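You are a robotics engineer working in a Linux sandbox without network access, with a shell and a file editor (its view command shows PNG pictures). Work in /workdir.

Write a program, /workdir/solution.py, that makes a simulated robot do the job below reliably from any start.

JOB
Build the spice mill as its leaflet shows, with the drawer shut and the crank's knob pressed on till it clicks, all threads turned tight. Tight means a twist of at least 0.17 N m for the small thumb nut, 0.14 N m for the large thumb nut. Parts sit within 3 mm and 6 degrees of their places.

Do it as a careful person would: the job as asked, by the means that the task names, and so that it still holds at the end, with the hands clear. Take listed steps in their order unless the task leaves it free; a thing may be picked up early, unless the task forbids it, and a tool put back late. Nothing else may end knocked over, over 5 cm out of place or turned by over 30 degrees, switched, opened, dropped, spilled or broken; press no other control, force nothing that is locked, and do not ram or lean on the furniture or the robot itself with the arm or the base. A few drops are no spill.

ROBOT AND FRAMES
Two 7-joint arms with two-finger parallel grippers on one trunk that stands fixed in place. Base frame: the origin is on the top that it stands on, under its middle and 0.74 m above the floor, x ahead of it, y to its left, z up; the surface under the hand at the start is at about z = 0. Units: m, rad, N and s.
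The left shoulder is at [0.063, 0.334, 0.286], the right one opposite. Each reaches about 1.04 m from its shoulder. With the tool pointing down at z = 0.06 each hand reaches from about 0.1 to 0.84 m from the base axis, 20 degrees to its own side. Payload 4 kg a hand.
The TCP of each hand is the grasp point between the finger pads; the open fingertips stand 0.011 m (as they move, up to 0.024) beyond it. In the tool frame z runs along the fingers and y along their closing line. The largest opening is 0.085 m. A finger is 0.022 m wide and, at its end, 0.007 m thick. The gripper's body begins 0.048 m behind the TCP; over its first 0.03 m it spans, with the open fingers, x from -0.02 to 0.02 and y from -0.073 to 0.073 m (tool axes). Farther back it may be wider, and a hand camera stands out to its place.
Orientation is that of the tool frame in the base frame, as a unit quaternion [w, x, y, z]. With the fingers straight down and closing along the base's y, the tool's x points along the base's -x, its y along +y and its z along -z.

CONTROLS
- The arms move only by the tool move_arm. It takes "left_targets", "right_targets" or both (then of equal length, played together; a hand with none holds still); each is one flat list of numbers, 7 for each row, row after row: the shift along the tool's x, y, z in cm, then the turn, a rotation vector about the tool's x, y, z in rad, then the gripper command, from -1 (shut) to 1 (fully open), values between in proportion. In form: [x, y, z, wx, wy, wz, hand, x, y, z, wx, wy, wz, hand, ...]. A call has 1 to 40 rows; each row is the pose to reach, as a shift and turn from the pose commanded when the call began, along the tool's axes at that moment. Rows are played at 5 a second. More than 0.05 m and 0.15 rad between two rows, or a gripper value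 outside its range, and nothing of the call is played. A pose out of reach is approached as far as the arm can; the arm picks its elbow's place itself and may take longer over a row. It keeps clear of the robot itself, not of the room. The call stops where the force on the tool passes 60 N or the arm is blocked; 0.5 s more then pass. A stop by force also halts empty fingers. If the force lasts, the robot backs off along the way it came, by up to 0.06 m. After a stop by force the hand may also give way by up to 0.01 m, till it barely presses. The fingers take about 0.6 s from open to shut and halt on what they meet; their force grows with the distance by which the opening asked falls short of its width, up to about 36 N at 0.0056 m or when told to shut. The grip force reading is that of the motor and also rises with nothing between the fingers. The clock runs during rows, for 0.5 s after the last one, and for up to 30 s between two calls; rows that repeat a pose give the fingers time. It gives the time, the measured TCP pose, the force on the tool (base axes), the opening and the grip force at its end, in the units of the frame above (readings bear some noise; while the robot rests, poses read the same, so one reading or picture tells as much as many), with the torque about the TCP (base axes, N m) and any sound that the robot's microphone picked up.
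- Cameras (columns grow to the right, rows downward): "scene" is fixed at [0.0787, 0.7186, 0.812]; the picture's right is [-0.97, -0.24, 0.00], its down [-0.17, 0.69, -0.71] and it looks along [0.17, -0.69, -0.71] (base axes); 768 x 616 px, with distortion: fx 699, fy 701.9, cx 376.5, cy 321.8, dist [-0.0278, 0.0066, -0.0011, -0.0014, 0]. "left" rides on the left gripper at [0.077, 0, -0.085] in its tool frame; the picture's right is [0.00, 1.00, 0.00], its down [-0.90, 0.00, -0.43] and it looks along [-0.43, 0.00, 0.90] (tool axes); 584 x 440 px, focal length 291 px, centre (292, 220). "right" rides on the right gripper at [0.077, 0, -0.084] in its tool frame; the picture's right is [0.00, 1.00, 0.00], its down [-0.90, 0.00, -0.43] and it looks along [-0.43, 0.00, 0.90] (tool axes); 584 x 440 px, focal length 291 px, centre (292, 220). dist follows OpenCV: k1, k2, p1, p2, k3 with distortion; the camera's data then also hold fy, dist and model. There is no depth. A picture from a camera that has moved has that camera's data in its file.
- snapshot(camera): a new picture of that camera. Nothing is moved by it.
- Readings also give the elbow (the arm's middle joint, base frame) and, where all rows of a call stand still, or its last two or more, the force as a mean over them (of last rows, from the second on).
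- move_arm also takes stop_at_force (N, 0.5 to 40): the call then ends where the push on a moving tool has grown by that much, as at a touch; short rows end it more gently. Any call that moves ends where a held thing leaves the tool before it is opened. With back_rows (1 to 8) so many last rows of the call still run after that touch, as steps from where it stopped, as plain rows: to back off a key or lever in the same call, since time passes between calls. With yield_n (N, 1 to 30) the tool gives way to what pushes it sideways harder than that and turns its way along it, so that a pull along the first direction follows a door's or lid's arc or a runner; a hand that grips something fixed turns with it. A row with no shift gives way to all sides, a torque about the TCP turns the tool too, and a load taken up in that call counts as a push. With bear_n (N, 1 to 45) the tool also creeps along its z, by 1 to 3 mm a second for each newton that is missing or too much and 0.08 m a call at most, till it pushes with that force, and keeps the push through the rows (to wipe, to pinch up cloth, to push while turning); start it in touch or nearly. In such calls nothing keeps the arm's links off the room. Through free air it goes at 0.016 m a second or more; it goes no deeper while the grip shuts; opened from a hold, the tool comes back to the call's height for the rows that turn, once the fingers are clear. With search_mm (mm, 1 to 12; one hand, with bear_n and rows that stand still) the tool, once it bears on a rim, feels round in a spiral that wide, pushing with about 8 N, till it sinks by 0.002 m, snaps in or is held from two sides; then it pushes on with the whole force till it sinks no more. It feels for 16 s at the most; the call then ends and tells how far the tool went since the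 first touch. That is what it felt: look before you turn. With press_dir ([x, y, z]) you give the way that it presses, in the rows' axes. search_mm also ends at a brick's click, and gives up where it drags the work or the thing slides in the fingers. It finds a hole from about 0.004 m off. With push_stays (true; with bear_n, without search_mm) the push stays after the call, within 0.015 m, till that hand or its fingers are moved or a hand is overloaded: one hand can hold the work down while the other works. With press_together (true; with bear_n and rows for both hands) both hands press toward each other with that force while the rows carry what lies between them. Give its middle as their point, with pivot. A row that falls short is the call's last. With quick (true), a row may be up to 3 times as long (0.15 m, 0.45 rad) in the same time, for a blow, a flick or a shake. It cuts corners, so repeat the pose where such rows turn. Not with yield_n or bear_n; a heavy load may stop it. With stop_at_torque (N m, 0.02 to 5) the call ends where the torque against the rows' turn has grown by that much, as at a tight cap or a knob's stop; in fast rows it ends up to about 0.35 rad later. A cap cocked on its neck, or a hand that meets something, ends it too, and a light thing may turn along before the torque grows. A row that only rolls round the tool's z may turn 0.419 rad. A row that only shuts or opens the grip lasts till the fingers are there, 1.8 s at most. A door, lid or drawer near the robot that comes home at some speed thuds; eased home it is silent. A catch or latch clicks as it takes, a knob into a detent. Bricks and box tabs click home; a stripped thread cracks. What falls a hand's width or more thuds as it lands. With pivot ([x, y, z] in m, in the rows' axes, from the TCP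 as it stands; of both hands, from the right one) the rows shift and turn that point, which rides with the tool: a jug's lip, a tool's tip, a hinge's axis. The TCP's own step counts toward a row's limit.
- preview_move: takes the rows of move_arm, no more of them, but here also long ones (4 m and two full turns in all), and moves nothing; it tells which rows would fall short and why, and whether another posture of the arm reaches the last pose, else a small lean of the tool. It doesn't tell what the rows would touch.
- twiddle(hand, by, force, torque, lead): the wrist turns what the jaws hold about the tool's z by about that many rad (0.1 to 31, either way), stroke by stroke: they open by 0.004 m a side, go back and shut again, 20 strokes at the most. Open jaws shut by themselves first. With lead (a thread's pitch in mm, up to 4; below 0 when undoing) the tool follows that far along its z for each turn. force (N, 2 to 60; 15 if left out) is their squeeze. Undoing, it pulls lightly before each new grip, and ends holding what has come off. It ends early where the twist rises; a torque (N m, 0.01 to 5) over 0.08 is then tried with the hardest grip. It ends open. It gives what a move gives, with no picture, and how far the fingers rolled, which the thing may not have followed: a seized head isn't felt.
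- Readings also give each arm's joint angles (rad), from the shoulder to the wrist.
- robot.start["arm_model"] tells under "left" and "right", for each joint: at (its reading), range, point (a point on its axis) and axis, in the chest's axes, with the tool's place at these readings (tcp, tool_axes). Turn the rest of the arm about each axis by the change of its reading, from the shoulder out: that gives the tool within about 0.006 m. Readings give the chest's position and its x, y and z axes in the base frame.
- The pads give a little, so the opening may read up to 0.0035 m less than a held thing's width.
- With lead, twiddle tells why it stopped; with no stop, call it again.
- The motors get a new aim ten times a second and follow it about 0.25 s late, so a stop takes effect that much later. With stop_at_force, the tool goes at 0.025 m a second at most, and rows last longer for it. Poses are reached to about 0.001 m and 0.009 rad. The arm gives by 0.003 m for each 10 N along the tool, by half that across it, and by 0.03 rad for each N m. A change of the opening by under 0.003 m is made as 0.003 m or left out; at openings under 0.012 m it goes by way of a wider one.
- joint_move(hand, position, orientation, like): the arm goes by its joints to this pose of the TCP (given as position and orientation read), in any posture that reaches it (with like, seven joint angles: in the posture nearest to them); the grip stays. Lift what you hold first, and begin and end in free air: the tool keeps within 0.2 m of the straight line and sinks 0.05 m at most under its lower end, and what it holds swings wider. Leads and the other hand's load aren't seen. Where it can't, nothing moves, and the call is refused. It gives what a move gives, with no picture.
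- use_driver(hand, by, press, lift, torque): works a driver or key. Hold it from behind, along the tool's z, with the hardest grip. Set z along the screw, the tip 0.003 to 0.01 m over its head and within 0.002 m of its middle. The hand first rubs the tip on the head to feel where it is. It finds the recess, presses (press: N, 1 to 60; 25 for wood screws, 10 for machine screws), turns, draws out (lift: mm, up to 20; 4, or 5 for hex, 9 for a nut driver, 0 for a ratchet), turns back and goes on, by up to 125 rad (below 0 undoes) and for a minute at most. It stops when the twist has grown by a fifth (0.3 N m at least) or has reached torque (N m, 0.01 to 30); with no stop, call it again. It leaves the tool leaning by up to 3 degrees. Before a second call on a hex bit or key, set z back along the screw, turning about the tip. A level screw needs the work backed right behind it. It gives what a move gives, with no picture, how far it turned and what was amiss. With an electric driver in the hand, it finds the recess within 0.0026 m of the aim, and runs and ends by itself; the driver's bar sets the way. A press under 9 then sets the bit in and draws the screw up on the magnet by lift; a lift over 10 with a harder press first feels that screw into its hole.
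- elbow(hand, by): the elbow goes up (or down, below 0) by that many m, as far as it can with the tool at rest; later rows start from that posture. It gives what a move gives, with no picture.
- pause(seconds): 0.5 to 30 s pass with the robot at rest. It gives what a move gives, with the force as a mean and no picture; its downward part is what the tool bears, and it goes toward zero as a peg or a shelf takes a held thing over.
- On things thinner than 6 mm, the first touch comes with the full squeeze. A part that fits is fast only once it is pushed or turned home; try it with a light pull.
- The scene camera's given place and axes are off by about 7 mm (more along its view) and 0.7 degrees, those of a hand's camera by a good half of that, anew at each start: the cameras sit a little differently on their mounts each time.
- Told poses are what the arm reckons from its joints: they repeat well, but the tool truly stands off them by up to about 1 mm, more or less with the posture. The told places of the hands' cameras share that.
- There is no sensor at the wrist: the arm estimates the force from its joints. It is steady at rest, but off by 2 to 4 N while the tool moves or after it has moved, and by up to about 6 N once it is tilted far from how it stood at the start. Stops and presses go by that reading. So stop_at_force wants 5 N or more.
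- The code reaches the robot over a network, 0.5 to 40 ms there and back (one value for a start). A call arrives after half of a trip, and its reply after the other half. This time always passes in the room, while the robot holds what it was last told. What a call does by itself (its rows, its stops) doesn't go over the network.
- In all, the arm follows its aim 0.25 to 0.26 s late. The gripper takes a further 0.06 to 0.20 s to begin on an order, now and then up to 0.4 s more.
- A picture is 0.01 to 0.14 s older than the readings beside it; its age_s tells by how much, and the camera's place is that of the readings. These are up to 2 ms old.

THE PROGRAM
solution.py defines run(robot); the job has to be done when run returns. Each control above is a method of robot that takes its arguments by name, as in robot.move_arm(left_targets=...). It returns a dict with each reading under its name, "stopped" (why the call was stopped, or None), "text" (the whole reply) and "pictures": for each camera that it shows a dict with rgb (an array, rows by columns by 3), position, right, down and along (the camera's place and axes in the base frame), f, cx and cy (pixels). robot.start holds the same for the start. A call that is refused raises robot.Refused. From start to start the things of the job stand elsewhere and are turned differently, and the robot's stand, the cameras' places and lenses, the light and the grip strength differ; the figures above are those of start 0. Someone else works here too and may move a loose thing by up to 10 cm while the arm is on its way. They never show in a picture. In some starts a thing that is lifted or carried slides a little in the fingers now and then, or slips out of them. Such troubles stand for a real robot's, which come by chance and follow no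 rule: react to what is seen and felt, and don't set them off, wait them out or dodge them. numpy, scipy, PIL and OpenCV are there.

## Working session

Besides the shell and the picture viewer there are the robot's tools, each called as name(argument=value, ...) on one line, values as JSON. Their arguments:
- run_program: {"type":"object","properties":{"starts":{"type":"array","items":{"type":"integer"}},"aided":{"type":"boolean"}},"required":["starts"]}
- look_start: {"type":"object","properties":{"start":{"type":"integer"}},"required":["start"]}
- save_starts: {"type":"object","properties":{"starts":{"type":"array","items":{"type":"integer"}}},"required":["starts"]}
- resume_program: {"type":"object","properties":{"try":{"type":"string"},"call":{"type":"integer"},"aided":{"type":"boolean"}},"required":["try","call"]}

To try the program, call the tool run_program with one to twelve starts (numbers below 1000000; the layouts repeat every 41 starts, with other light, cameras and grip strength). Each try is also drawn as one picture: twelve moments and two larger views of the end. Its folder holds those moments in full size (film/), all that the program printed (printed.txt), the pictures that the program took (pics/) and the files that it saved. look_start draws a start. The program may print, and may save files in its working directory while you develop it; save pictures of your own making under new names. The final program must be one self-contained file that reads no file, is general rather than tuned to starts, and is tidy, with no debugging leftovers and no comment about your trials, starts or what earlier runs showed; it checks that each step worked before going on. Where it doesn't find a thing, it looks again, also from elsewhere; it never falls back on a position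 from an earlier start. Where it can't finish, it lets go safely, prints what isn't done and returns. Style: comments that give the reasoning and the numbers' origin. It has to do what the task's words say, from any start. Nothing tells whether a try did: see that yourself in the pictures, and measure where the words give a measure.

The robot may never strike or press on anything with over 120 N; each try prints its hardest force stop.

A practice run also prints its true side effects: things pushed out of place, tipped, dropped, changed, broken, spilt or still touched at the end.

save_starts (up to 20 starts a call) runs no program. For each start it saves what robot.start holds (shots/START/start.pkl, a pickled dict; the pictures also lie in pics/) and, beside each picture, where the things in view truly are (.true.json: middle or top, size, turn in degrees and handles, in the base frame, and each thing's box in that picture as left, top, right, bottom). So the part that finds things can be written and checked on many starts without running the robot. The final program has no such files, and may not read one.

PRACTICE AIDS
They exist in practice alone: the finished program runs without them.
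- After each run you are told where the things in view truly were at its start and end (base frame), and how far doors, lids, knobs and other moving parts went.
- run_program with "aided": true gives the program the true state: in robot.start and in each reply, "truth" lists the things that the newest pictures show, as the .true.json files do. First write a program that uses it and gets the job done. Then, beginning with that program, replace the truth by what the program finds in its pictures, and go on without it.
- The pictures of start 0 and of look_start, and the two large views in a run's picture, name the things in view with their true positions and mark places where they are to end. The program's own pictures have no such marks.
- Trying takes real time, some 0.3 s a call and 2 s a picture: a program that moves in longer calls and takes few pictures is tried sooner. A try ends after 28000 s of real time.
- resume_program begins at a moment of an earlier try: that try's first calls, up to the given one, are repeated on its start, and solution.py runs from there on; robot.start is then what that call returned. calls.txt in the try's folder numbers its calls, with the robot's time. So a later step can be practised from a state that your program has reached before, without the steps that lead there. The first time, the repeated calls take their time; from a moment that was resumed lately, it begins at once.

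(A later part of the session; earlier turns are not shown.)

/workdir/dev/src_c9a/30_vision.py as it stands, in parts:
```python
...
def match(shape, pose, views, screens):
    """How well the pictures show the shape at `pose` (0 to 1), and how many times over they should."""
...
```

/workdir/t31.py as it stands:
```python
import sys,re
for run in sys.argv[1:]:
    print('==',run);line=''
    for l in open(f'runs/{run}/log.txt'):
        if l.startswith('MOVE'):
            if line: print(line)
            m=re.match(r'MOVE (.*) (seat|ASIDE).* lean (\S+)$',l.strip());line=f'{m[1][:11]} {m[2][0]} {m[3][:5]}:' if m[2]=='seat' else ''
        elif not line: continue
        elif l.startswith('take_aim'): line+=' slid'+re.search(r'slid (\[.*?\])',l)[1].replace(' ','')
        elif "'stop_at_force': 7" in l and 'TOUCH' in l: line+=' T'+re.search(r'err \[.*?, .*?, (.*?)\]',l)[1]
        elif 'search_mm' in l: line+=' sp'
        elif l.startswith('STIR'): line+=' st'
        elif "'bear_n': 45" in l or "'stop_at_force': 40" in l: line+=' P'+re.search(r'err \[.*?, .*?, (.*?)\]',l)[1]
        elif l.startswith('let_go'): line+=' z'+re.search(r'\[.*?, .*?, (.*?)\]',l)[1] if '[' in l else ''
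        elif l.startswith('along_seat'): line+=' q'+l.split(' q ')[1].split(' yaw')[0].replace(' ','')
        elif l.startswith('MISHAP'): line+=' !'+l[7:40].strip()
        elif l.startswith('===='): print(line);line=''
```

```bash
cd /workdir && python - <<'E'
import glob,re,collections,numpy as np
Q=collections.defaultdict(list);O=collections.defaultdict(list)
for f in glob.glob('runs/02[279]_start*/log.txt'):
    L=open(f).read().split('\n');step=''
    for i,l in enumerate(L):
        if l.startswith('===='): step=l.split()[2]
        m=re.match(r'along_seat (.*) q ([\d.]+) off (\[.*\])',l)
        if m and L[i-1].endswith('PIC') : Q[m[1],step].append(float(m[2]));O[m[1],step].append(eval(m[3]))
for k in Q:
    q=np.sort(Q[k]);o=np.array(O[k]);print(k,len(q),q[:5],'med',np.median(q),'| z',np.sort(o[:,2])[[0,1,-2,-1]],'xy',np.sort(np.hypot(o[:,0],o[:,1]))[-2:].round(1))
E
```

```text
('drawer', 'place') 22 [0.4  0.59 0.69 0.69 0.7 ] med 0.74 | z [-1.8 -1.3 -0.4  0.2] xy [38.  38.2]
('drawer', 'secure') 22 [0.53 0.54 0.55 0.56 0.57] med 0.6 | z [-0.4 -0.2 -0.1  0.3] xy [1.1 1.3]
('lower burr', 'place') 22 [0.33 0.34 0.44 0.48 0.49] med 0.715 | z [-1.9 -1.3  0.6  0.9] xy [1.  1.1]
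('copper bush', 'place') 22 [0.44 0.54 0.55 0.59 0.59] med 0.63 | z [-2.9 -2.5  0.2  0.3] xy [0.6 0.7]
('upper burr', 'place') 22 [0.46 0.52 0.54 0.54 0.55] med 0.63 | z [-2.4 -2.3  0.4  0.8] xy [0.9 1. ]
('pillar', 'place') 43 [0.26 0.4  0.43 0.44 0.46] med 0.65 | z [-2.5 -2.4  0.3  0.6] xy [0.9 1. ]
('burr ring', 'place') 21 [0.57 0.59 0.6  0.6  0.62] med 0.81 | z [-1.6 -1.  -0.2 -0.2] xy [1.1 1.2]
('hopper', 'place') 20 [0.64 0.72 0.77 0.79 0.81] med 0.85 | z [-3.5 -1.9 -0.2 -0.2] xy [1.1 1.1]
('washer', 'place') 41 [0.6  0.62 0.65 0.65 0.66] med 0.72 | z [-3.5 -2.5  0.2  1.9] xy [0.7 1.2]
('small thumb nut', 'place') 40 [0.6  0.61 0.62 0.65 0.65] med 0.715 | z [0.8 2.7 5.9 6.4] xy [0.8 0.9]
('small thumb nut', 'secure') 49 [0.53 0.62 0.62 0.63 0.63] med 0.68 | z [-2.7 -2.5  4.3  4.9] xy [0.8 0.9]
('lid', 'place') 20 [0.64 0.69 0.7  0.74 0.74] med 0.775 | z [-2.1 -1.9 -0.7 -0.6] xy [1.1 1.2]
('crank', 'place') 20 [0.42 0.45 0.48 0.48 0.49] med 0.54 | z [-2.3 -2.   1.4  1.5] xy [1.3 1.6]
('collar', 'place') 19 [0.37 0.42 0.6  0.6  0.63] med 0.72 | z [-1.1 -0.9  0.3  0.4] xy [0.9 1.1]
('large thumb nut', 'place') 20 [0.55 0.55 0.56 0.57 0.58] med 0.67 | z [2.8 4.6 6.7 7. ] xy [0.9 1.2]
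('large thumb nut', 'secure') 23 [0.67 0.68 0.69 0.69 0.71] med 0.76 | z [-0.9 -0.9  6.4  6.6] xy [1.1 1.1]
('knob', 'place') 19 [0.11 0.4  0.41 0.41 0.53] med 0.64 | z [-3.9 -2.6  2.8  5.6] xy [1.4 1.5]
```

```bash
cd /workdir && cat src/30_vision.py
```

```text
# ---------------------------------------------------------------- pictures

class Camera:
    """How the hand camera truly sits: its told place, corrected by `fix` (shift, turn)."""

    TOLD = Pose(vec(78.0, 1.8, -84.6) * MM, rot_y(-0.4445) @ rot_z(PI / 2))

    def __init__(self):
        self.fix = np.zeros(6)
        self.slack = 15     # px by which the fingers may show off their place; less once calibrated
        self.table = None   # the bare table's tint in this light; colours are judged against it


def tint(rgb):
    """Log ratios red to green and green to blue, which shade hardly changes, and log brightness."""
    level = np.log(rgb + 6)
    return np.dstack([level[..., 0] - level[..., 1], level[..., 1] - level[..., 2], level.mean(2)])


# Hue (degrees), its tolerance and the least saturation of each finish, in the plane of the two
# ratios with the table at zero. Measured on the parts; steel and black have no hue.
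HUES = {'red': (12, 12, 0.6), 'walnut': (36, 16, 0.15), 'copper': (42, 13, 0.3),
        'wood': (57, 10, 0.25), 'brass': (78, 17, 0.45), 'green': (140, 40, 0.08)}


def disc(radius):
    return cv2.getStructuringElement(cv2.MORPH_ELLIPSE, (2 * radius + 1,) * 2)


def look_up(image, pixels):
    """Interpolated values of an image at an array of (column, row); zero outside it."""
    shape = pixels.shape[:-1] + image.shape[2:]
    if not pixels.size:
        return np.zeros(shape, image.dtype)
    grid = np.ascontiguousarray(pixels, 'f4').reshape(-1, pixels.shape[-2], 2)
    return cv2.remap(image, grid, None, cv2.INTER_LINEAR).reshape(shape)


class Outline:
    """Sample points on a shape's visible edges: in its frame, in the picture, and their normals."""

    def __init__(self, points, pixels, normals, finishes, share=1.0):
        self.points, self.pixels, self.normals = points, pixels, normals
        self.finishes, self.share = finishes, share

    def only(self, keep):
        return Outline(self.points[keep], self.pixels[keep], self.normals[keep],
                       self.finishes[keep], keep.mean() if keep.size else 0.0)


class View:
    """One picture of the hand camera."""

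    def __init__(self, picture, camera, gap):
        self.camera, self.gap = camera, gap
        self.f, self.centre = picture['f'], vec(picture['cx'], picture['cy']) - 0.5
        u, _, v = np.linalg.svd(np.array([picture[k] for k in ('right', 'down', 'along')]).T)
        self.told = Pose(picture['position'], u @ v)
        self.tool = self.told * Camera.TOLD.inverse()
        self.smooth = cv2.GaussianBlur(picture['rgb'].astype('f4'), (0, 0), 0.7)
        self.refresh()

    def refresh(self):
        """Take over the camera's present correction, and mask what the fingers cover."""
        self.eye = self.told * Pose().nudged(self.camera.fix)
        self.open = np.ones(self.smooth.shape[:2], np.uint8)
        self.open[:2] = self.open[-2:] = self.open[:, :2] = self.open[:, -2:] = 0
        fingers = [self.tool(piece) for piece in gripper(self.gap).pieces]
        self.open = self.without(fingers, self.camera.slack)

    def without(self, bodies, slack):
        """The open part of the picture, less these convex bodies and `slack` px round them."""
        covered = np.zeros_like(self.open)
        for points in bodies:
            seen = (points - self.eye.p) @ self.eye.R
            front, back = seen[seen[:, 2] > 0.01, None], seen[seen[:, 2] <= 0.01]
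            if len(front):      # what lies behind the camera is cut off
                cuts = front + (back - front) * (0.01 - front[..., 2:]) / (back - front)[..., 2:]
                seen = np.vstack([front[:, 0], cuts.reshape(-1, 3)])
                hull = cv2.convexHull(self.pixels(seen).round().astype('i4'))
                cv2.fillConvexPoly(covered, hull, 1)
        return self.open * (1 - cv2.dilate(covered, disc(slack)))

    def pixels(self, seen):
        return seen[..., :2] / np.maximum(seen[..., 2:], 0.01) * self.f + self.centre

    def project(self, points):
        return self.pixels((points - self.eye.p) @ self.eye.R)

    def faces(self, point, radius):
        """Whether any of a ball can be in the picture."""
        seen = (point - self.eye.p) @ self.eye.R
        return (np.abs(seen[:2]) < seen[2] * self.centre / self.f + 1.4 * radius).all()

    def edges(self, shape, pose, eye=None, most=500):
        """The edges that `shape` would show at `pose` if nothing else were in the way."""
        seen = (eye or self.eye).inverse() * pose
        loops = [solid.points[cv2.convexHull(self.pixels(seen(solid.points)).astype('f4'),
                                             returnPoints=False)[:, 0]]
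                 for solid in shape.solids] + shape.rims
        finishes = [solid.finish for solid in shape.solids] + [''] * len(shape.rims)
        finishes = np.repeat(finishes, [len(loop) for loop in loops])
        starts, ends = np.vstack(loops), np.vstack([np.roll(loop, -1, 0) for loop in loops])
        along = self.pixels(seen(ends)) - self.pixels(seen(starts))
        lengths = norm(along) + 1e-9
        total = np.cumsum(lengths)
        marks = np.arange(0, total[-1], max(2.0, total[-1] / most))
        i = np.searchsorted(total, marks)
        points = ends[i] + (starts[i] - ends[i]) * ((total[i] - marks) / lengths[i])[:, None]
        own = np.ones(len(i), bool)
        for solid in shape.solids:
            own &= ~solid.hides(seen.inverse().p, points, -0.25 * MM)
        outward = along[i][:, ::-1] * (1, -1) / lengths[i, None]
        return Outline(points, self.pixels(seen(points)), outward, finishes[i]).only(own)

    def outline(self, shape, pose, screens=(), eye=None, outer=False):
        """Those edges, less what the fingers or the things in `screens` hide.

        With `outer`, only the silhouette of the whole: it is the one edge that a wide search
        can't mix up with its neighbours.
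        """
        eye = eye or self.eye
        edges = self.edges(shape, pose, eye)
        keep = (look_up(self.open, edges.pixels) > 0) | (shape is PAD_SIDES)
        if outer:
            beside = np.c_[(edges.pixels + 2 * edges.normals - self.centre) / self.f, keep * 0 + 1]
            into = pose.inverse() * eye
            for solid in shape.solids:
                keep &= ~solid.hides(into.p, into(beside), 0)
        for other in screens:
            if in_line(eye.p, pose(shape.middle), shape.radius, other):
                into = other.pose.inverse()
                points = (into * pose)(edges.points)
                for solid in other.shape.solids:
                    keep[keep] = ~solid.hides(into(eye.p), points[keep], 0.8 * MM)
        return edges.only(keep)

    @cached_property
    def grain(self):
        """Edge directions as a doubled-angle field: length 1 on a clear edge, 0 on a plain face."""
        level = np.log(self.smooth + 30)
        dx, dy = (cv2.Sobel(level, -1, *order) / 8 for order in ((1, 0), (0, 1)))
        power = (dx * dx + dy * dy).sum(2)
        faint = max(6 * np.median(power), 0.03 ** 2)
        field = np.dstack([(dx * dx - dy * dy).sum(2), 2 * (dx * dy).sum(2)])
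        return field / (power + faint)[..., None].astype('f4')

    @cached_property
    def soft_grain(self):
        return cv2.GaussianBlur(self.grain, (0, 0), 1.5)

    @cached_property
    def colours(self):
        """For each finish, where the picture could show it; and where it shows bare table."""
        a, b, level = np.moveaxis(tint(self.smooth) - self.camera.table, -1, 0)
        hue, saturation = np.degrees(np.arctan2(b, a)), np.hypot(a, b)
        maps = {name: (np.abs(hue - middle) < tolerance) & (saturation > least)
                for name, (middle, tolerance, least) in HUES.items()}
        maps['steel'] = saturation < 0.2
        maps['black'] = (saturation < 0.2) & (level < -0.2)
        maps['paper'] = (saturation < 0.3) & (level > 0)
        # Bare table is grey and smooth over a large area; a steel face is grey and smooth too, but
        # its edge cuts it off from the rest.
        plain = (saturation < 0.2) & (level > -1.1) & (norm(self.soft_grain) < 0.3)
        plain = cv2.morphologyEx(plain.astype('u1'), cv2.MORPH_OPEN, disc(2))
        _, labels, sizes, _ = cv2.connectedComponentsWithStats(plain, connectivity=4)
        maps['table'] = (plain > 0) & (sizes[labels, cv2.CC_STAT_AREA] > 2500)
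        return {name: where.astype('f4') for name, where in maps.items()}

    def agreement(self, outline, pixels, mask, grain):
        """How well an outline, drawn at `pixels` (any number of times), fits edges and colours.

        Gives the fit, from 0 to 1, and the share of the outline that lies in `mask`.
        """
        nx, ny = outline.normals.T
        shown = look_up(mask, pixels).astype('f4')
        field = look_up(grain, pixels)
        aligned = (shown * field[..., 0]) @ (nx * nx - ny * ny) + (shown * field[..., 1]) @ (2 * nx * ny)
        inside = pixels - (2.5 * outline.normals).astype('f4')
        coloured = sum((shown * look_up(self.colours[finish], inside)) @ (outline.finishes == finish)
                       for finish in set(outline.finishes) - {''})
        edge = aligned / (shown.sum(-1) + 1)
        colour = (coloured + 1) / (shown @ (outline.finishes != '') + 2)
        return np.maximum(edge, 0) * np.minimum(0.3 + colour, 1), shown.mean(-1)

    def edge_offsets(self, outline, reach):
        """Along each normal, how far off the best edge within `reach` px is, and how strong."""
        steps = spread(reach + 1, 0.5)
        across = outline.pixels[:, None] + outline.normals[:, None] * steps[:, None]
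        profile = look_up(self.smooth, across)
        slope, steps = norm(profile[:, 2:] - profile[:, :-2]), steps[2:-2]
        before, here, after = slope[:, :-2], slope[:, 1:-1], slope[:, 2:]
        merit = here * (here >= before) * (here >= after) * np.exp(-0.5 * (steps / reach) ** 2)
        best = np.arange(len(merit)), merit.argmax(1)
        a, b, c = before[best], here[best], after[best]
        between = np.clip(0.25 * (a - c) / np.minimum(a - 2 * b + c, -1e-6), -0.5, 0.5)
        return steps[best[1]] + between, merit[best]


def in_line(eye, middle, radius, other):
    """Whether `other` can overlap a ball, as seen from the eye."""
    a, b = middle - eye, other.middle - eye
    return norm(a / norm(a) - b / norm(b)) < 1.1 * (radius / norm(a) + other.shape.radius / norm(b))


class Thing:
    """A shape somewhere in the base frame."""

    def __init__(self, shape, pose):
        self.shape, self.pose = shape, pose

    @property
    def middle(self):
        return self.pose(self.shape.middle)

    @property
    def bodies(self):
        return [self.pose(solid.points) for solid in self.shape.solids]


def adjust(sights, doubt, reaches):
    """Move models onto the edges in pictures (Gauss-Newton, with outliers weighted down).

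    A sight is (view, shape, screens, used, place); place(x) gives the camera's pose and the
    shape's, and depends on the numbers x[used]. `doubt` is how far each number may be from zero.
    `reaches` are the search widths, in px, of the rounds.
    """
    x = np.zeros(len(doubt))
    for reach in reaches:
        stiffness, pull = np.diag(1 / doubt ** 2), -x / doubt ** 2
        for view, shape, screens, used, place in sights:
            eye, pose = place(x)
            outline = view.outline(shape, pose, screens, eye, outer=reach > 3 or shape is MILL)
            if len(outline.points) < 8:
                continue
            offsets, strength = view.edge_offsets(outline, reach)
            slopes = []
            for k in used:
                eye, pose = place(x + 1e-5 * (np.arange(len(x)) == k))
                moved = view.pixels((eye.inverse() * pose)(outline.points)) - outline.pixels
                slopes.append((moved * outline.normals).sum(1) / 1e-5)
            # A slope of 12 grey levels a pixel counts as a full edge, good to 0.7 px.
            weight = (np.minimum(strength / 12, 1) / 0.7) ** 2 / (1 + (offsets / (0.3 * reach)) ** 2)
            slopes = np.array(slopes)
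            stiffness[np.ix_(used, used)] += (slopes * weight) @ slopes.T
            pull[used] += (slopes * weight) @ offsets
        x = x + np.linalg.solve(stiffness, pull)
    return x



def freedoms(shifts=(), turns=()):
    """Ways in which a fit may move a thing; the length of each is how far it is expected to."""
    return np.array([np.r_[way, 0, 0, 0] for way in shifts] + [np.r_[0, 0, 0, way] for way in turns])


ON_TABLE = freedoms([(5 * MM, 0, 0), (0, 5 * MM, 0)], [(0, 0, 0.15)])


def fit(shape, pose, views, screens, free=ON_TABLE, reaches=(4, 3, 2, 1.5)):
    """The pose near `pose` at which the shape lies best on the edges in these pictures."""
    middle = pose(shape.middle)

    def placer(view):
        return lambda x: (view.eye, pose.nudged(x @ free, middle))

    sights = [(view, shape, screens, range(len(free)), placer(view))
              for view in views if view.faces(middle, shape.radius)]
    return pose.nudged(adjust(sights, np.ones(len(free)), reaches) @ free, middle)


def match(shape, pose, views, screens):
    """How well the pictures show the shape at `pose` (0 to 1), and how many times over they should."""
    total, shown = 0.0, 0.0
    for view in views:
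        if view.faces(pose(shape.middle), shape.radius):
            outline = view.outline(shape, pose, screens)
            if len(outline.points) >= 8:
                quality, _ = view.agreement(outline, outline.pixels, view.open, view.grain)
                total, shown = total + quality * outline.share, shown + outline.share
    return total / (shown + 0.05), shown


def scan(shape, pose, shifts, views, masks):
    """A quick, soft `match` of the shape at many small shifts from `pose`."""
    total, shown = np.zeros(len(shifts)), np.zeros(len(shifts))
    for view, mask in zip(views, masks):
        if view.faces(pose(shape.middle), shape.radius + norm(shifts).max()):
            edges = view.edges(shape, pose, most=100)
            seen = ((view.eye.inverse() * pose)(edges.points).T.astype('f4')[:, None]
                    + (shifts @ view.eye.R).T.astype('f4')[:, :, None])
            pixels = np.dstack([seen[k] / np.maximum(seen[2], 0.01) * view.f + float(view.centre[k])
                                for k in (0, 1)])
            quality, share = view.agreement(edges, pixels, mask, view.soft_grain)
            total, shown = total + quality * share, shown + share
    return total / (shown + 0.4)


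def level_shifts(reach, step):
    return np.array([(x, y, 0) for x in spread(reach, step) for y in spread(reach, step)])


SPOT = 20 * MM      # each of the `spots` stands for the places this far round it


def spots(finish, height, size, zone, views, masks, most):
    """Places in `zone` (x range, y range) that show a patch of this finish, at this height."""
    step = 4 * MM
    cells = np.stack(np.meshgrid(*(np.arange(*ends, step) for ends in zone), [height]), -1)[:, :, 0]
    total, shown = np.zeros(cells.shape[:2]), np.zeros(cells.shape[:2])
    for view, mask in zip(views, masks):
        pixels = view.project(cells)
        if finish not in HUES:      # the blurred, shaded seam round any known thing is grey too
            mask = cv2.erode(mask, disc(5))
        total += look_up(view.colours[finish] * (1 - view.colours['table']) * mask, pixels)
        shown += look_up(mask, pixels)
    # What stands out from its surroundings counts: a wide area of the same colour is no part.
    near, far = (cv2.GaussianBlur(total / (shown + 0.2), (0, 0), width / step)
                 for width in (0.6 * size, size + 12 * MM))
    evidence, found = near - far, []
    while len(found) < most and evidence.max() > 0.05:
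        found.append(cells[np.unravel_index(evidence.argmax(), evidence.shape)])
        evidence[np.abs(cells - found[-1]).max(-1) < SPOT] = 0
    return [spot * (1, 1, 0) for spot in found]


def best_fits(shape, starts, shifts, views, masks, screens, most=5, reaches=(5, 3, 2, 1.5),
              allowed=lambda pose: True):
    """Scan round each group of poses, fit the best few closely: (quality, pose), best first."""
    leads = []
    for group in starts:
        scores = np.array([scan(shape, pose, shifts, views, masks) for pose in group])
        for _ in range(min(2, len(group))):     # a part may pass for itself turned end for end
            i, j = np.unravel_index(scores.argmax(), scores.shape)
            leads.append((scores[i, j], group[i].shifted(shifts[j])))
            scores[[group[i].angle_to(pose) < 1.2 for pose in group]] = -1
    fits = []
    for score, pose in sorted(leads, key=lambda lead: -lead[0])[:6 * most]:
        if len(fits) < most and score > 0.04 and not any(
                norm(pose.p - other.p) < 5 * MM and pose.angle_to(other) < 0.3 for _, other in fits):
            pose = fit(shape, pose, views, screens, reaches=reaches)
            if allowed(pose):
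                quality, shown = match(shape, pose, views, screens)
                fits.append((quality * min(1, shown / 0.6), pose))
    return sorted(fits, key=lambda found: -found[0])
```

```bash
cd /workdir && for d in runs/027_start* runs/029_start*; do echo $d $(stat -c '%y' $d/film.png | cut -c12-19) $(ls -l --time-style=full-iso $d/p*.pkl | awk '{print $7}' | sort | sed -n '1p;$p' | cut -c1-8); done; nproc; cat runs/029_start9/calls.txt | head -5; ls runs/029_start9 | grep -v pkl
```

```text
runs/027_start1 00:00:00 02:06:32 02:47:38
runs/027_start15 00:00:00 02:06:47 02:20:13
runs/027_start19 00:00:00 02:06:49 02:49:56
runs/027_start2 00:00:00 02:06:32 02:47:00
runs/027_start3 00:00:00 02:06:32 02:52:30
runs/027_start39 00:00:00 02:06:46 02:47:30
runs/027_start4 00:00:00 02:06:49 02:43:24
runs/027_start6 00:00:00 02:06:30 02:45:35
runs/029_start10 00:00:00 03:32:28 04:14:48
runs/029_start11 00:00:00 03:32:12 04:11:14
runs/029_start12 00:00:00 03:31:56 04:12:26
runs/029_start13 00:00:00 03:31:49 04:10:40
runs/029_start14 00:00:00 03:32:12 04:12:52
runs/029_start15 00:00:00 03:32:10 04:14:27
runs/029_start18 00:00:00 03:32:30 04:12:46
runs/029_start19 00:00:00 03:31:49 04:17:18
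runs/029_start8 00:00:00 03:31:48 04:14:42
runs/029_start9 00:00:00 03:32:12 04:13:45
2
1 13.2 s joint_move
2 13.8 s move_arm
3 13.8 s snapshot
4 14.8 s move_arm
5 18.5 s joint_move
calls.txt
film
film.png
log.txt
pics
printed.txt
solution.py
```

```bash
cd /workdir && python t31.py 029_start{15,19,8,9,10,11,12,13,14,18} 2>&1 | cut -c1-200 | head -120
```

```text
== 029_start15
drawer s 0.000: slid[-0.5,-0.1,-0.7] z13.2 q0.76off[-36.6,0.4,-0.4]
lower burr s -0.65: slid[-0.7,0.3,0.5] z66.8 q0.71off[-0.3,-0.3,-0.1]
copper bush s -0.65: slid[-1.3,0.1,-0.7] z80.5 q0.59off[-0.2,-0.4,0.3]
upper burr s 0.000: slid[-0.4,0.2,-0.5] z80.7 q0.64off[-0.8,-0.3,-0.1]
pillar s 0.000: slid[-0.4,-0.6,-0.3] z66.2 q0.70off[0.2,0.1,-1.1]
pillar s -0.45: slid[0.4,0.2,0.1] z66.3 q0.72off[-0.2,0.2,-0.2]
burr ring s -0.65: slid[-0.5,0.1,-0.9] z66.2 q0.73off[-1.1,0.4,-0.5]
hopper s -0.45: slid[-0.2,-0.1,0.0] z102.0 q0.81off[-0.2,0.0,-0.2]
washer s 0.250: slid[-0.1,0.4,-0.6] z110.0 q0.62off[0.4,0.1,-1.2]
washer s 0.250: slid[0.1,-0.3,-0.4] z110.6 q0.74off[-0.4,-0.1,0.2]
small thumb s 0.000: slid[-0.2,0.1,-0.4] T5.3 sp z123.4 q0.66off[-0.7,0.4,5.0]
small thumb s 0.000: slid[0.5,-0.4,0.1] z123.4 q0.72off[-0.9,0.1,4.3]
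lid s 0.000: slid[0.0,0.1,-0.3] T40.4 sp z141.2 q0.83off[-0.2,-1.2,-0.7]
crank s 0.000: slid[-0.0,-0.6,-0.3] T17.2 sp z166.7 q0.70off[-0.6,0.1,0.6]
collar s 0.000: slid[0.0,0.6,0.3] z183.4 q0.68off[-0.3,-0.1,0.4]
large thumb s 0.000: slid[-0.4,0.1,-0.1] z198.0 q0.70off[-1.1,-0.5,6.6]
knob s 0.771: slid[0.1,-0.2,0.4] T12.9 sp z175.7 q0.73off[-1.1,-1.0,5.6]
== 029_start19
drawer s 0.000: slid[-0.4,0.1,-0.5] T0.5 sp z13.3 q0.70off[-37.4,-0.0,-0.7]
lower burr s 0.450: !Slip: stopped in row 9 (right han q0.09off[0.0,0.3,122.5]
lower burr s 0.450: slid[-0.7,0.1,-0.7] T110.8 sp z66.6 q0.87off[0.3,0.5,0.2]
copper bush s -0.65: slid[0.2,0.2,-0.7] z79.7 q0.68off[-0.3,-0.3,-0.3]
upper burr s 0.000: slid[0.3,-0.2,0.7] z81.3 q0.55off[0.2,-0.4,0.8]
pillar s -0.25: slid[-0.8,-0.1,0.2] T9.3 sp z65.9 q0.72off[0.4,-0.5,-2.0]
pillar s -0.45: slid[0.4,0.7,-0.6] T54.8 sp z65.7 q0.68off[0.4,-0.9,-0.8]
burr ring s 0.650: !Slip: stopped in row 6 (right han q0.07off[-0.0,-0.0,-5.0]
burr ring s 0.650: !Slip: stopped in row 4 (right han q0.04off[-0.2,-0.1,20.5]
burr ring s 0.650: slid[-0.0,-0.4,0.3] z66.6 q0.85off[0.7,0.2,-0.5]
hopper s 0.650: slid[-0.2,-0.0,-0.2] T24.2 T14.3 sp T0.4 P8.4 z93.6 q0.88off[0.0,0.6,-0.8]
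washer s 0.250: slid[-0.1,-0.3,-0.5] T18.3 sp z110.5 q0.71off[0.1,0.0,-0.9]
washer s 0.250: slid[0.2,0.1,-0.7] z110.4 q0.75off[0.1,0.0,-0.1]
small thumb s 0.000: slid[-0.0,-0.3,-0.4] z123.5 q0.70off[-0.4,-0.1,4.0]
small thumb s 0.000: slid[-1.2,0.6,0.1] z123.3 q0.71off[-0.3,0.3,4.5]
lid s 0.000: slid[-0.1,0.1,-1.0] T40.6 sp T5.6 sp z143.1 q0.74off[0.0,-0.2,-1.2]
crank s 0.000: slid[0.7,-0.5,0.0] T17.2 sp z166.9 q0.67off[0.1,0.2,0.4]
collar s -0.45: slid[0.3,0.5,0.2] z182.9 q0.64off[-0.6,-0.3,-0.2]
large thumb s 0.000: slid[-0.6,0.0,-0.2] T-0.0 z197.9 q0.67off[-0.4,-0.0,6.5]
knob s 0.921: slid[0.3,-0.1,0.3] z177.0 q0.68off[-0.4,0.8,-1.3]
== 029_start8
drawer s 0.000: slid[-0.6,-0.1,-0.3] z14.5 q0.78off[-35.4,-0.4,-1.3]
lower burr s 0.450: slid[-0.3,0.1,0.1] z65.9 q0.81off[0.6,-0.4,-0.2]
copper bush s -0.65: !Slip: stopped in row 2 (right han q0.05off[-0.0,0.0,62.9]
copper bush s -0.65: slid[0.5,-0.3,-0.4] z80.0 q0.63off[0.3,0.4,-1.0]
upper burr s 0.000: slid[-1.1,-0.1,0.4] T5.2 sp st P16.3 z80.3 q0.56off[-0.2,0.2,-1.2]
pillar s -0.25: slid[-0.5,0.8,0.8] z66.3 q0.57off[-0.2,-0.1,-0.7]
pillar s -0.25: slid[0.1,0.4,0.0] z66.0 q0.68off[0.1,-0.2,-1.5]
burr ring s 0.650: slid[-0.4,-0.0,0.0] z66.2 q0.82off[0.6,0.8,-0.2]
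hopper s 0.650: slid[-0.9,0.1,-0.5] T14.6 sp z102.4 q0.87off[0.9,0.4,-1.3]
washer s 0.250: slid[-0.3,-0.0,-0.8] T6.4 sp z109.5 q0.68off[0.0,0.4,-3.5]
washer s 0.000: slid[-0.0,-0.2,-0.5] T7.1 sp z110.2 q0.81off[0.0,0.5,-1.2]
small thumb s 0.000: slid[-0.4,0.5,-0.9] z123.8 q0.61off[-0.4,-0.1,5.7]
small thumb s 0.000: !Slip: stopped in row 1 (right han q0.00off[0.0,0.0,-2.0]
small thumb s 0.000: slid[-0.7,-0.4,-1.0] z123.4 q0.76off[0.0,-0.2,4.3]
lid s 0.000: slid[-0.3,-0.9,0.1] z141.9 q0.76off[0.5,0.8,-1.9]
crank s -0.45: slid[0.1,-0.0,-0.0] T16.7 sp z166.4 q0.57off[1.3,0.2,-0.9]
collar s 0.000: !Slip: stopped in row 13 (right ha q0.21off[-0.1,-0.1,-3.2] q0.26off[0.3,-0.5,-0.5] q0.30off[0.3,0.0,-3.0]
large thumb s 0.000: slid[0.4,-0.2,-0.3] T-0.1 z198.0 q0.67off[-0.2,0.1,6.0]
knob s -0.65: slid[0.1,0.0,-1.2] T10.8 sp z176.2 q0.41off[-0.2,-0.9,-2.6]
== 029_start9
drawer s 0.000: slid[-0.3,-0.7,-0.2] z12.6 q0.71off[-37.8,-0.4,-0.6]
lower burr s 0.450: slid[-0.1,-0.1,-1.1] T108.5 sp z66.2 q0.79off[0.4,-0.6,0.4]
copper bush s 0.450: slid[-0.2,-0.4,-1.0] z80.0 q0.60off[-0.0,-0.0,-1.7]
upper burr s 0.000: slid[-0.6,0.3,0.3] T6.2 sp st P17.0 z81.1 q0.64off[0.1,-0.7,-1.6]
pillar s 0.000: slid[0.4,-0.3,-0.2] T51.4 sp z65.6 q0.65off[-0.5,-0.1,-1.1]
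pillar s -0.25: slid[-0.5,-0.4,0.6] z66.3 q0.71off[0.2,-0.2,-0.4]
burr ring s 0.650: slid[0.0,-0.5,0.1] T18.5 sp z66.4 q0.85off[-0.6,-0.9,-0.4]
hopper s 0.650: slid[0.0,-0.3,-0.7] T25.4 z102.1 q0.86off[-0.0,-0.1,-0.2]
washer s 0.250: slid[-0.4,-0.2,0.1] z110.6 q0.68off[0.4,0.2,-0.3]
washer s -0.25: slid[-0.5,0.7,-0.2] z110.5 q0.78off[0.3,0.1,-0.7]
small thumb s 0.000: slid[-0.4,-0.2,-0.8] T3.9 sp z122.1 q0.62off[-0.7,-0.3,3.6]
small thumb s 0.000: slid[-0.4,-0.4,-0.3] T4.4 sp z122.1 q0.75off[-0.6,-0.2,3.9]
lid s 0.000: slid[-0.5,-0.0,-0.4] z141.6 q0.74off[0.1,-0.4,-1.2]
crank s -0.25: slid[-0.3,-0.5,0.2] T17.6 sp z167.1 q0.50off[-0.2,0.2,-2.0]
collar s -0.25: slid[-0.4,-0.1,-0.2] z183.2 q0.78off[-0.2,-1.1,-0.5]
large thumb s 0.000: slid[-0.2,-0.1,-0.3] z198.2 q0.72off[-0.5,-0.7,6.5]
knob s -0.65: slid[-0.4,-0.1,0.0] T13.4 sp z175.8 q0.11off[-0.5,-0.2,-1.8] q0.58off[-0.8,-0.8,1.5]
== 029_start10
drawer s 0.250: slid[0.6,0.7,0.1] z12.7 q0.71off[-38.2,-0.5,-0.5]
lower burr s -0.65: !Mishap: the jaws did not close on
lower burr s -0.65:
lower burr s -0.65: slid[0.7,-0.1,0.2] z66.6 q0.44off[-0.1,-0.3,-1.1]
copper bush s 0.450: slid[0.5,0.6,-1.0] T75.9 sp z81.6 q0.66off[0.2,-0.1,-1.6]
upper burr s 0.000: slid[0.8,-0.6,-0.1] T24.7 sp z81.1 q0.64off[0.9,-0.1,-1.8]
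pillar s 0.000: !Slip: stopped in row 1 (right han q0.09off[-0.1,-0.0,-0.8]
pillar s 0.000: slid[0.7,0.4,-0.5] z65.8 q0.75off[0.4,-0.6,-1.1]
pillar s 0.000: slid[0.3,-0.4,0.1] z66.1 q0.26off[0.4,-0.3,0.3] q0.47off[0.4,0.2,-1.1]
burr ring s 0.650: slid[0.4,-0.8,-0.1] z66.5 q0.88off[0.1,-0.0,-0.6]
hopper s -0.65: slid[0.9,0.1,-0.9] T15.0 sp z102.4 q0.77off[-0.1,0.1,-0.9]
washer s 0.250: slid[0.4,0.1,-0.3] T7.5 sp z110.6 q0.67off[0.4,0.2,-0.4]
washer s -0.45: slid[-0.1,-0.0,0.0] z111.7 q0.70off[0.5,-0.2,-1.1]
small thumb s 0.000: slid[0.4,0.0,-0.7] z123.4 q0.69off[0.2,-0.5,4.9]
small thumb s 0.000: slid[-0.0,0.3,-0.6] z124.0 q0.75off[0.4,-0.2,3.6]
lid s 0.000: slid[-0.4,-0.8,0.1] z141.7 q0.77off[-0.1,0.3,-1.1]
crank s -0.45: slid[-0.0,-0.2,0.1] T17.4 sp z167.1 q0.45off[0.3,0.1,-2.3]
collar s 0.000: !Slip: stopped in row 2 (right han q0.00off[0.0,0.0,-2.0]
collar s 0.000: slid[0.2,0.1,-0.2] T7.7 sp z182.3 q0.83off[0.4,-0.5,-0.6]
large thumb s 0.000: slid[0.6,-0.6,-0.6] z198.7 q0.69off[0.1,-0.5,6.6]
knob s -0.92: slid[0.2,0.2,-0.3] z177.2 q0.83off[0.1,-0.8,-0.8]
== 029_start11
drawer s 0.000: slid[0.1,-0.2,-0.1] T-0.7 sp z12.4 q0.76off[-37.4,-0.2,-1.1]
lower burr s 0.450: slid[0.0,-0.0,0.1] z65.9 q0.80off[1.0,-0.5,-0.3]
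copper bush s 0.450: slid[0.5,-0.0,-0.0] z79.8 q0.54off[0.2,-0.3,-2.1]
upper burr s 0.000: slid[-0.4,-0.1,-0.2] z81.0 q0.59off[0.2,-0.1,-1.4]
pillar s 0.250: slid[-0.1,0.1,-0.1] T51.1 sp z65.9 q0.43off[0.5,0.4,-2.5]
pillar s 0.000: slid[-0.0,0.3,0.0] z66.1 q0.77off[0.4,-0.5,-1.0]
burr ring s 0.650: slid[-0.2,1.1,0.2] z66.0 q0.81off[0.4,0.0,-0.3]
hopper s 0.650: slid[0.4,0.2,0.5] T26.7 T28.4 T28.4 T28.5 T28.1 T28.1 T27.1 T28.1 T28.1 T28.3 T28.3 z102.7 q0.84off[1.1,-0.3,-1.1]
washer s 0.250: slid[0.1,0.1,-0.3] z110.7 q0.69off[0.6,-0.1,-1.4]
washer s 0.250: slid[-0.4,1.1,-0.5] z110.2 q0.74off[0.2,-0.0,-1.6]
small thumb s 0.000: slid[0.3,-0.3,-0.3] z123.9 q0.67off[-0.3,-0.5,5.9]
small thumb s 0.000: slid[0.5,0.1,-0.7] z123.4 q0.77off[0.3,-0.4,3.6]
lid s 0.000: slid[-0.9,0.1,0.4] z141.5 q0.78off[0.1,-0.7,-1.3]
crank s 0.000: slid[-0.1,-0.1,0.2] T17.3 sp z167.1 q0.52off[-0.2,0.0,-0.1]
collar s -0.25: slid[-0.4,-0.1,-0.5] z183.4 q0.60off[0.1,-0.4,-0.7]
large thumb s 0.000: slid[-0.4,-0.3,-0.6] z198.8 q0.64off[-0.1,0.0,5.6]
knob s 0.921: slid[-0.0,0.1,0.2] z177.4 q0.55off[-0.1,0.2,-1.9]
== 029_start12
drawer s 0.000: slid[-0.3,-0.3,-0.8] z14.8 q0.76off[-37.0,0.2,-1.1]
lower burr s -0.65: slid[0.0,0.4,-0.2] z66.4 q0.54off[-0.4,-0.2,-0.6]
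```

```bash
cd /workdir && python t31.py 029_start{12,13,14,18} 2>&1 | cut -c1-160 | grep -E "==|T.*T|!|st |P[0-9]|hopper|drawer"; sed -n '/==== 7 place/,/==== 8 place/p' runs/029_start11/log.txt | cut -c1-170 | grep -v "n[0-9]* err \[.*\] 0.00[0-9] F.*  $" | head -50
```

```text
== 029_start12
drawer s 0.000: slid[-0.3,-0.3,-0.8] z14.8 q0.76off[-37.0,0.2,-1.1]
hopper s 0.650: slid[0.0,-0.0,0.4] z102.4 q0.87off[-0.3,0.2,-1.0]
washer s 0.250: slid[-0.2,0.1,0.1] T0.3 P14.3 z108.0 q0.71off[0.0,0.1,-0.7]
crank s -0.45: slid[-0.0,0.4,-0.1] T36.7 sp T12.7 sp z166.8 q0.48off[-0.1,0.6,-0.3]
== 029_start13
drawer s 0.000: slid[-0.2,-1.0,0.5] z14.6 q0.59off[-37.3,0.6,-0.9]
hopper s 0.650: slid[0.3,0.1,-0.3] T15.0 sp z101.8 q0.84off[0.9,0.1,-1.4]
== 029_start14
drawer s -0.45: slid[-0.1,0.2,-0.2] z12.7 q0.71off[-38.0,-1.0,-1.8]
hopper s 0.650: slid[0.4,-0.1,-0.7] z102.5 q0.87off[0.1,0.5,-1.8]
lid s 0.250: slid[0.5,0.4,0.5] T41.9 sp T19.3 sp z141.1 q0.76off[0.6,0.9,-2.1]
== 029_start18
drawer s 0.000: slid[-0.2,0.2,-0.6] z14.2 q0.75off[-37.5,0.6,-0.8]
hopper s 0.650: slid[-0.8,0.3,0.0] z102.9 q0.83off[0.1,-0.2,-1.0]
washer s 0.000: slid[0.0,0.2,-0.0] T0.5 P15.0 z108.7 q0.82off[-0.2,-0.1,-0.0]
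==== 7 place hopper call 172 t 402
MOVE hopper seat cost 0.70 hold 80.0 from [423.2, 223.9, 44.7] yaw 2.846 lean 0.650 to [341.7, -57.9, 147.2] yaw -2.942 lean 0.650
  173 t410.5 joint_move {'hand': 'right', 'like': [0.87, 0.63, 0.0, 1.03, -0.0, 1.49, -1.16]} [423.3, 96.3, 290.0] yaw 2.846 lean 0.002 F[-0.6, -1.1, 0.1] g70.5 q[0.9, 0.
  175 PIC
refit hopper q 0.87 moved [0.7, -0.2, 0.0] 0.0 
  177 t418.6 move_arm {'stop_at_force': 10} [424.3, 223.9, 44.2] yaw 2.844 lean 0.650 n15 err [0.4, 0.2, -0.5] 0.004 F[2.4, -0.3, 1.7] g85.1 q[1.4, 1.1, 0.2, 1.1, 0.5, 1.
  182 PIC
take_aim shift [0, 0, 0] slid [0.4, 0.2, 0.5] turn [-0.002, -0.001, 0.0] 
  183 t431.4 move_arm {'stop_at_force': 7} [341.3, -57.7, 174.4] yaw -2.947 lean 0.649 n40 err [-0.1, 0.5, 26.7] 0.006 F[2.5, -0.5, -1.3] g78.5 q[1.4, 0.2, 0.2, 2.4, 1.4,
  185 t434.9 move_arm {'stop_at_force': 7} [341.3, -58.2, 174.6] yaw -2.937 lean 0.649 n25 err [-0.1, 0.0, 28.4] 0.006 F[1.6, 0.8, -0.4] g78.5 q[1.3, 0.2, 0.2, 2.4, 1.4, 
  187 t438.0 move_arm {'stop_at_force': 7} [341.7, -56.5, 174.6] yaw -2.945 lean 0.649 n25 err [0.3, 0.5, 28.4] 0.004 F[1.6, 1.5, -0.5] g78.5 q[1.4, 0.2, 0.2, 2.4, 1.4, 0
  189 t441.4 move_arm {'stop_at_force': 7} [339.8, -58.3, 174.7] yaw -2.943 lean 0.646 n25 err [-0.5, 0.5, 28.5] 0.004 F[2.1, -0.1, -0.9] g78.5 q[1.3, 0.2, 0.2, 2.4, 1.3,
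  191 t444.7 move_arm {'stop_at_force': 7} [342.5, -59.2, 174.3] yaw -2.941 lean 0.649 n25 err [0.1, -0.4, 28.1] 0.002 F[2.4, 1.3, 0.2] g78.5 q[1.3, 0.2, 0.2, 2.4, 1.4, 0
  192 t445.8 move_arm  [341.4, -59.0, 177.9] yaw -2.926 lean 0.650 n3 err [0.0, -0.7, -0.4] 0.010 F[1.9, -0.1, -1.0] g78.5 q[1.3, 0.2, 0.2, 2.4, 1.4, 0.5, -2.2]  
  193 t448.0 move_arm {'stop_at_force': 7} [341.9, -58.5, 174.3] yaw -2.927 lean 0.652 n25 err [0.5, -0.2, 28.1] 0.003 F[1.2, 0.0, -0.8] g78.5 q[1.3, 0.2, 0.2, 2.4, 1.4, 
  195 t451.1 move_arm {'stop_at_force': 7} [341.6, -57.7, 173.3] yaw -2.955 lean 0.647 n25 err [0.2, 0.5, 27.1] 0.015 F[1.8, -0.4, -2.0] g78.5 q[1.3, 0.2, 0.2, 2.4, 1.3, 
  196 t452.2 move_arm  [339.6, -56.9, 177.3] yaw -2.943 lean 0.652 n3 err [-0.8, -0.4, -0.5] 0.011 F[3.1, -1.0, -2.7] g78.5 q[1.3, 0.2, 0.2, 2.4, 1.4, 0.5, -2.2]  
  197 t454.0 move_arm {'stop_at_force': 7} [340.0, -57.0, 174.3] yaw -2.944 lean 0.651 n24 err [-0.4, -0.5, 28.1] 0.002 F[1.9, -0.3, -2.5] g78.5 q[1.3, 0.2, 0.2, 2.4, 1.4
  199 t457.3 move_arm {'stop_at_force': 7} [339.9, -58.0, 174.3] yaw -2.944 lean 0.649 n25 err [0.5, 0.2, 28.1] 0.002 F[2.4, -0.6, -1.4] g78.5 q[1.3, 0.2, 0.2, 2.4, 1.4, 
  201 t460.6 move_arm {'stop_at_force': 7} [340.0, -59.7, 174.5] yaw -2.944 lean 0.651 n25 err [-0.3, 0.2, 28.3] 0.002 F[2.2, -0.2, -0.7] g78.5 q[1.3, 0.2, 0.2, 2.4, 1.4,
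  203 t463.6 move_arm {'stop_at_force': 7} [342.6, -60.2, 174.5] yaw -2.936 lean 0.649 n25 err [0.3, -0.2, 28.3] 0.006 F[2.8, -1.4, -0.6] g78.5 q[1.3, 0.2, 0.2, 2.4, 1.4,
  205 t470.3 move_arm {'stop_at_force': 7} [343.6, -58.0, 146.9] yaw -2.943 lean 0.653 n25 err [0.2, 0.3, 0.7] 0.004 F[0.8, 0.5, 1.1] g78.5 q[1.3, 0.3, 0.2, 2.4, 1.6, 0.5
let_go [2.4, 0.3, 102.7] yaw 1.569 up [-0.003, -0.003, 1.0]
  209 PIC
along_seat hopper q 0.84 off [1.1, -0.3, -1.1] yaw -0.003 
==== 8 place washer call 210 t 476
```

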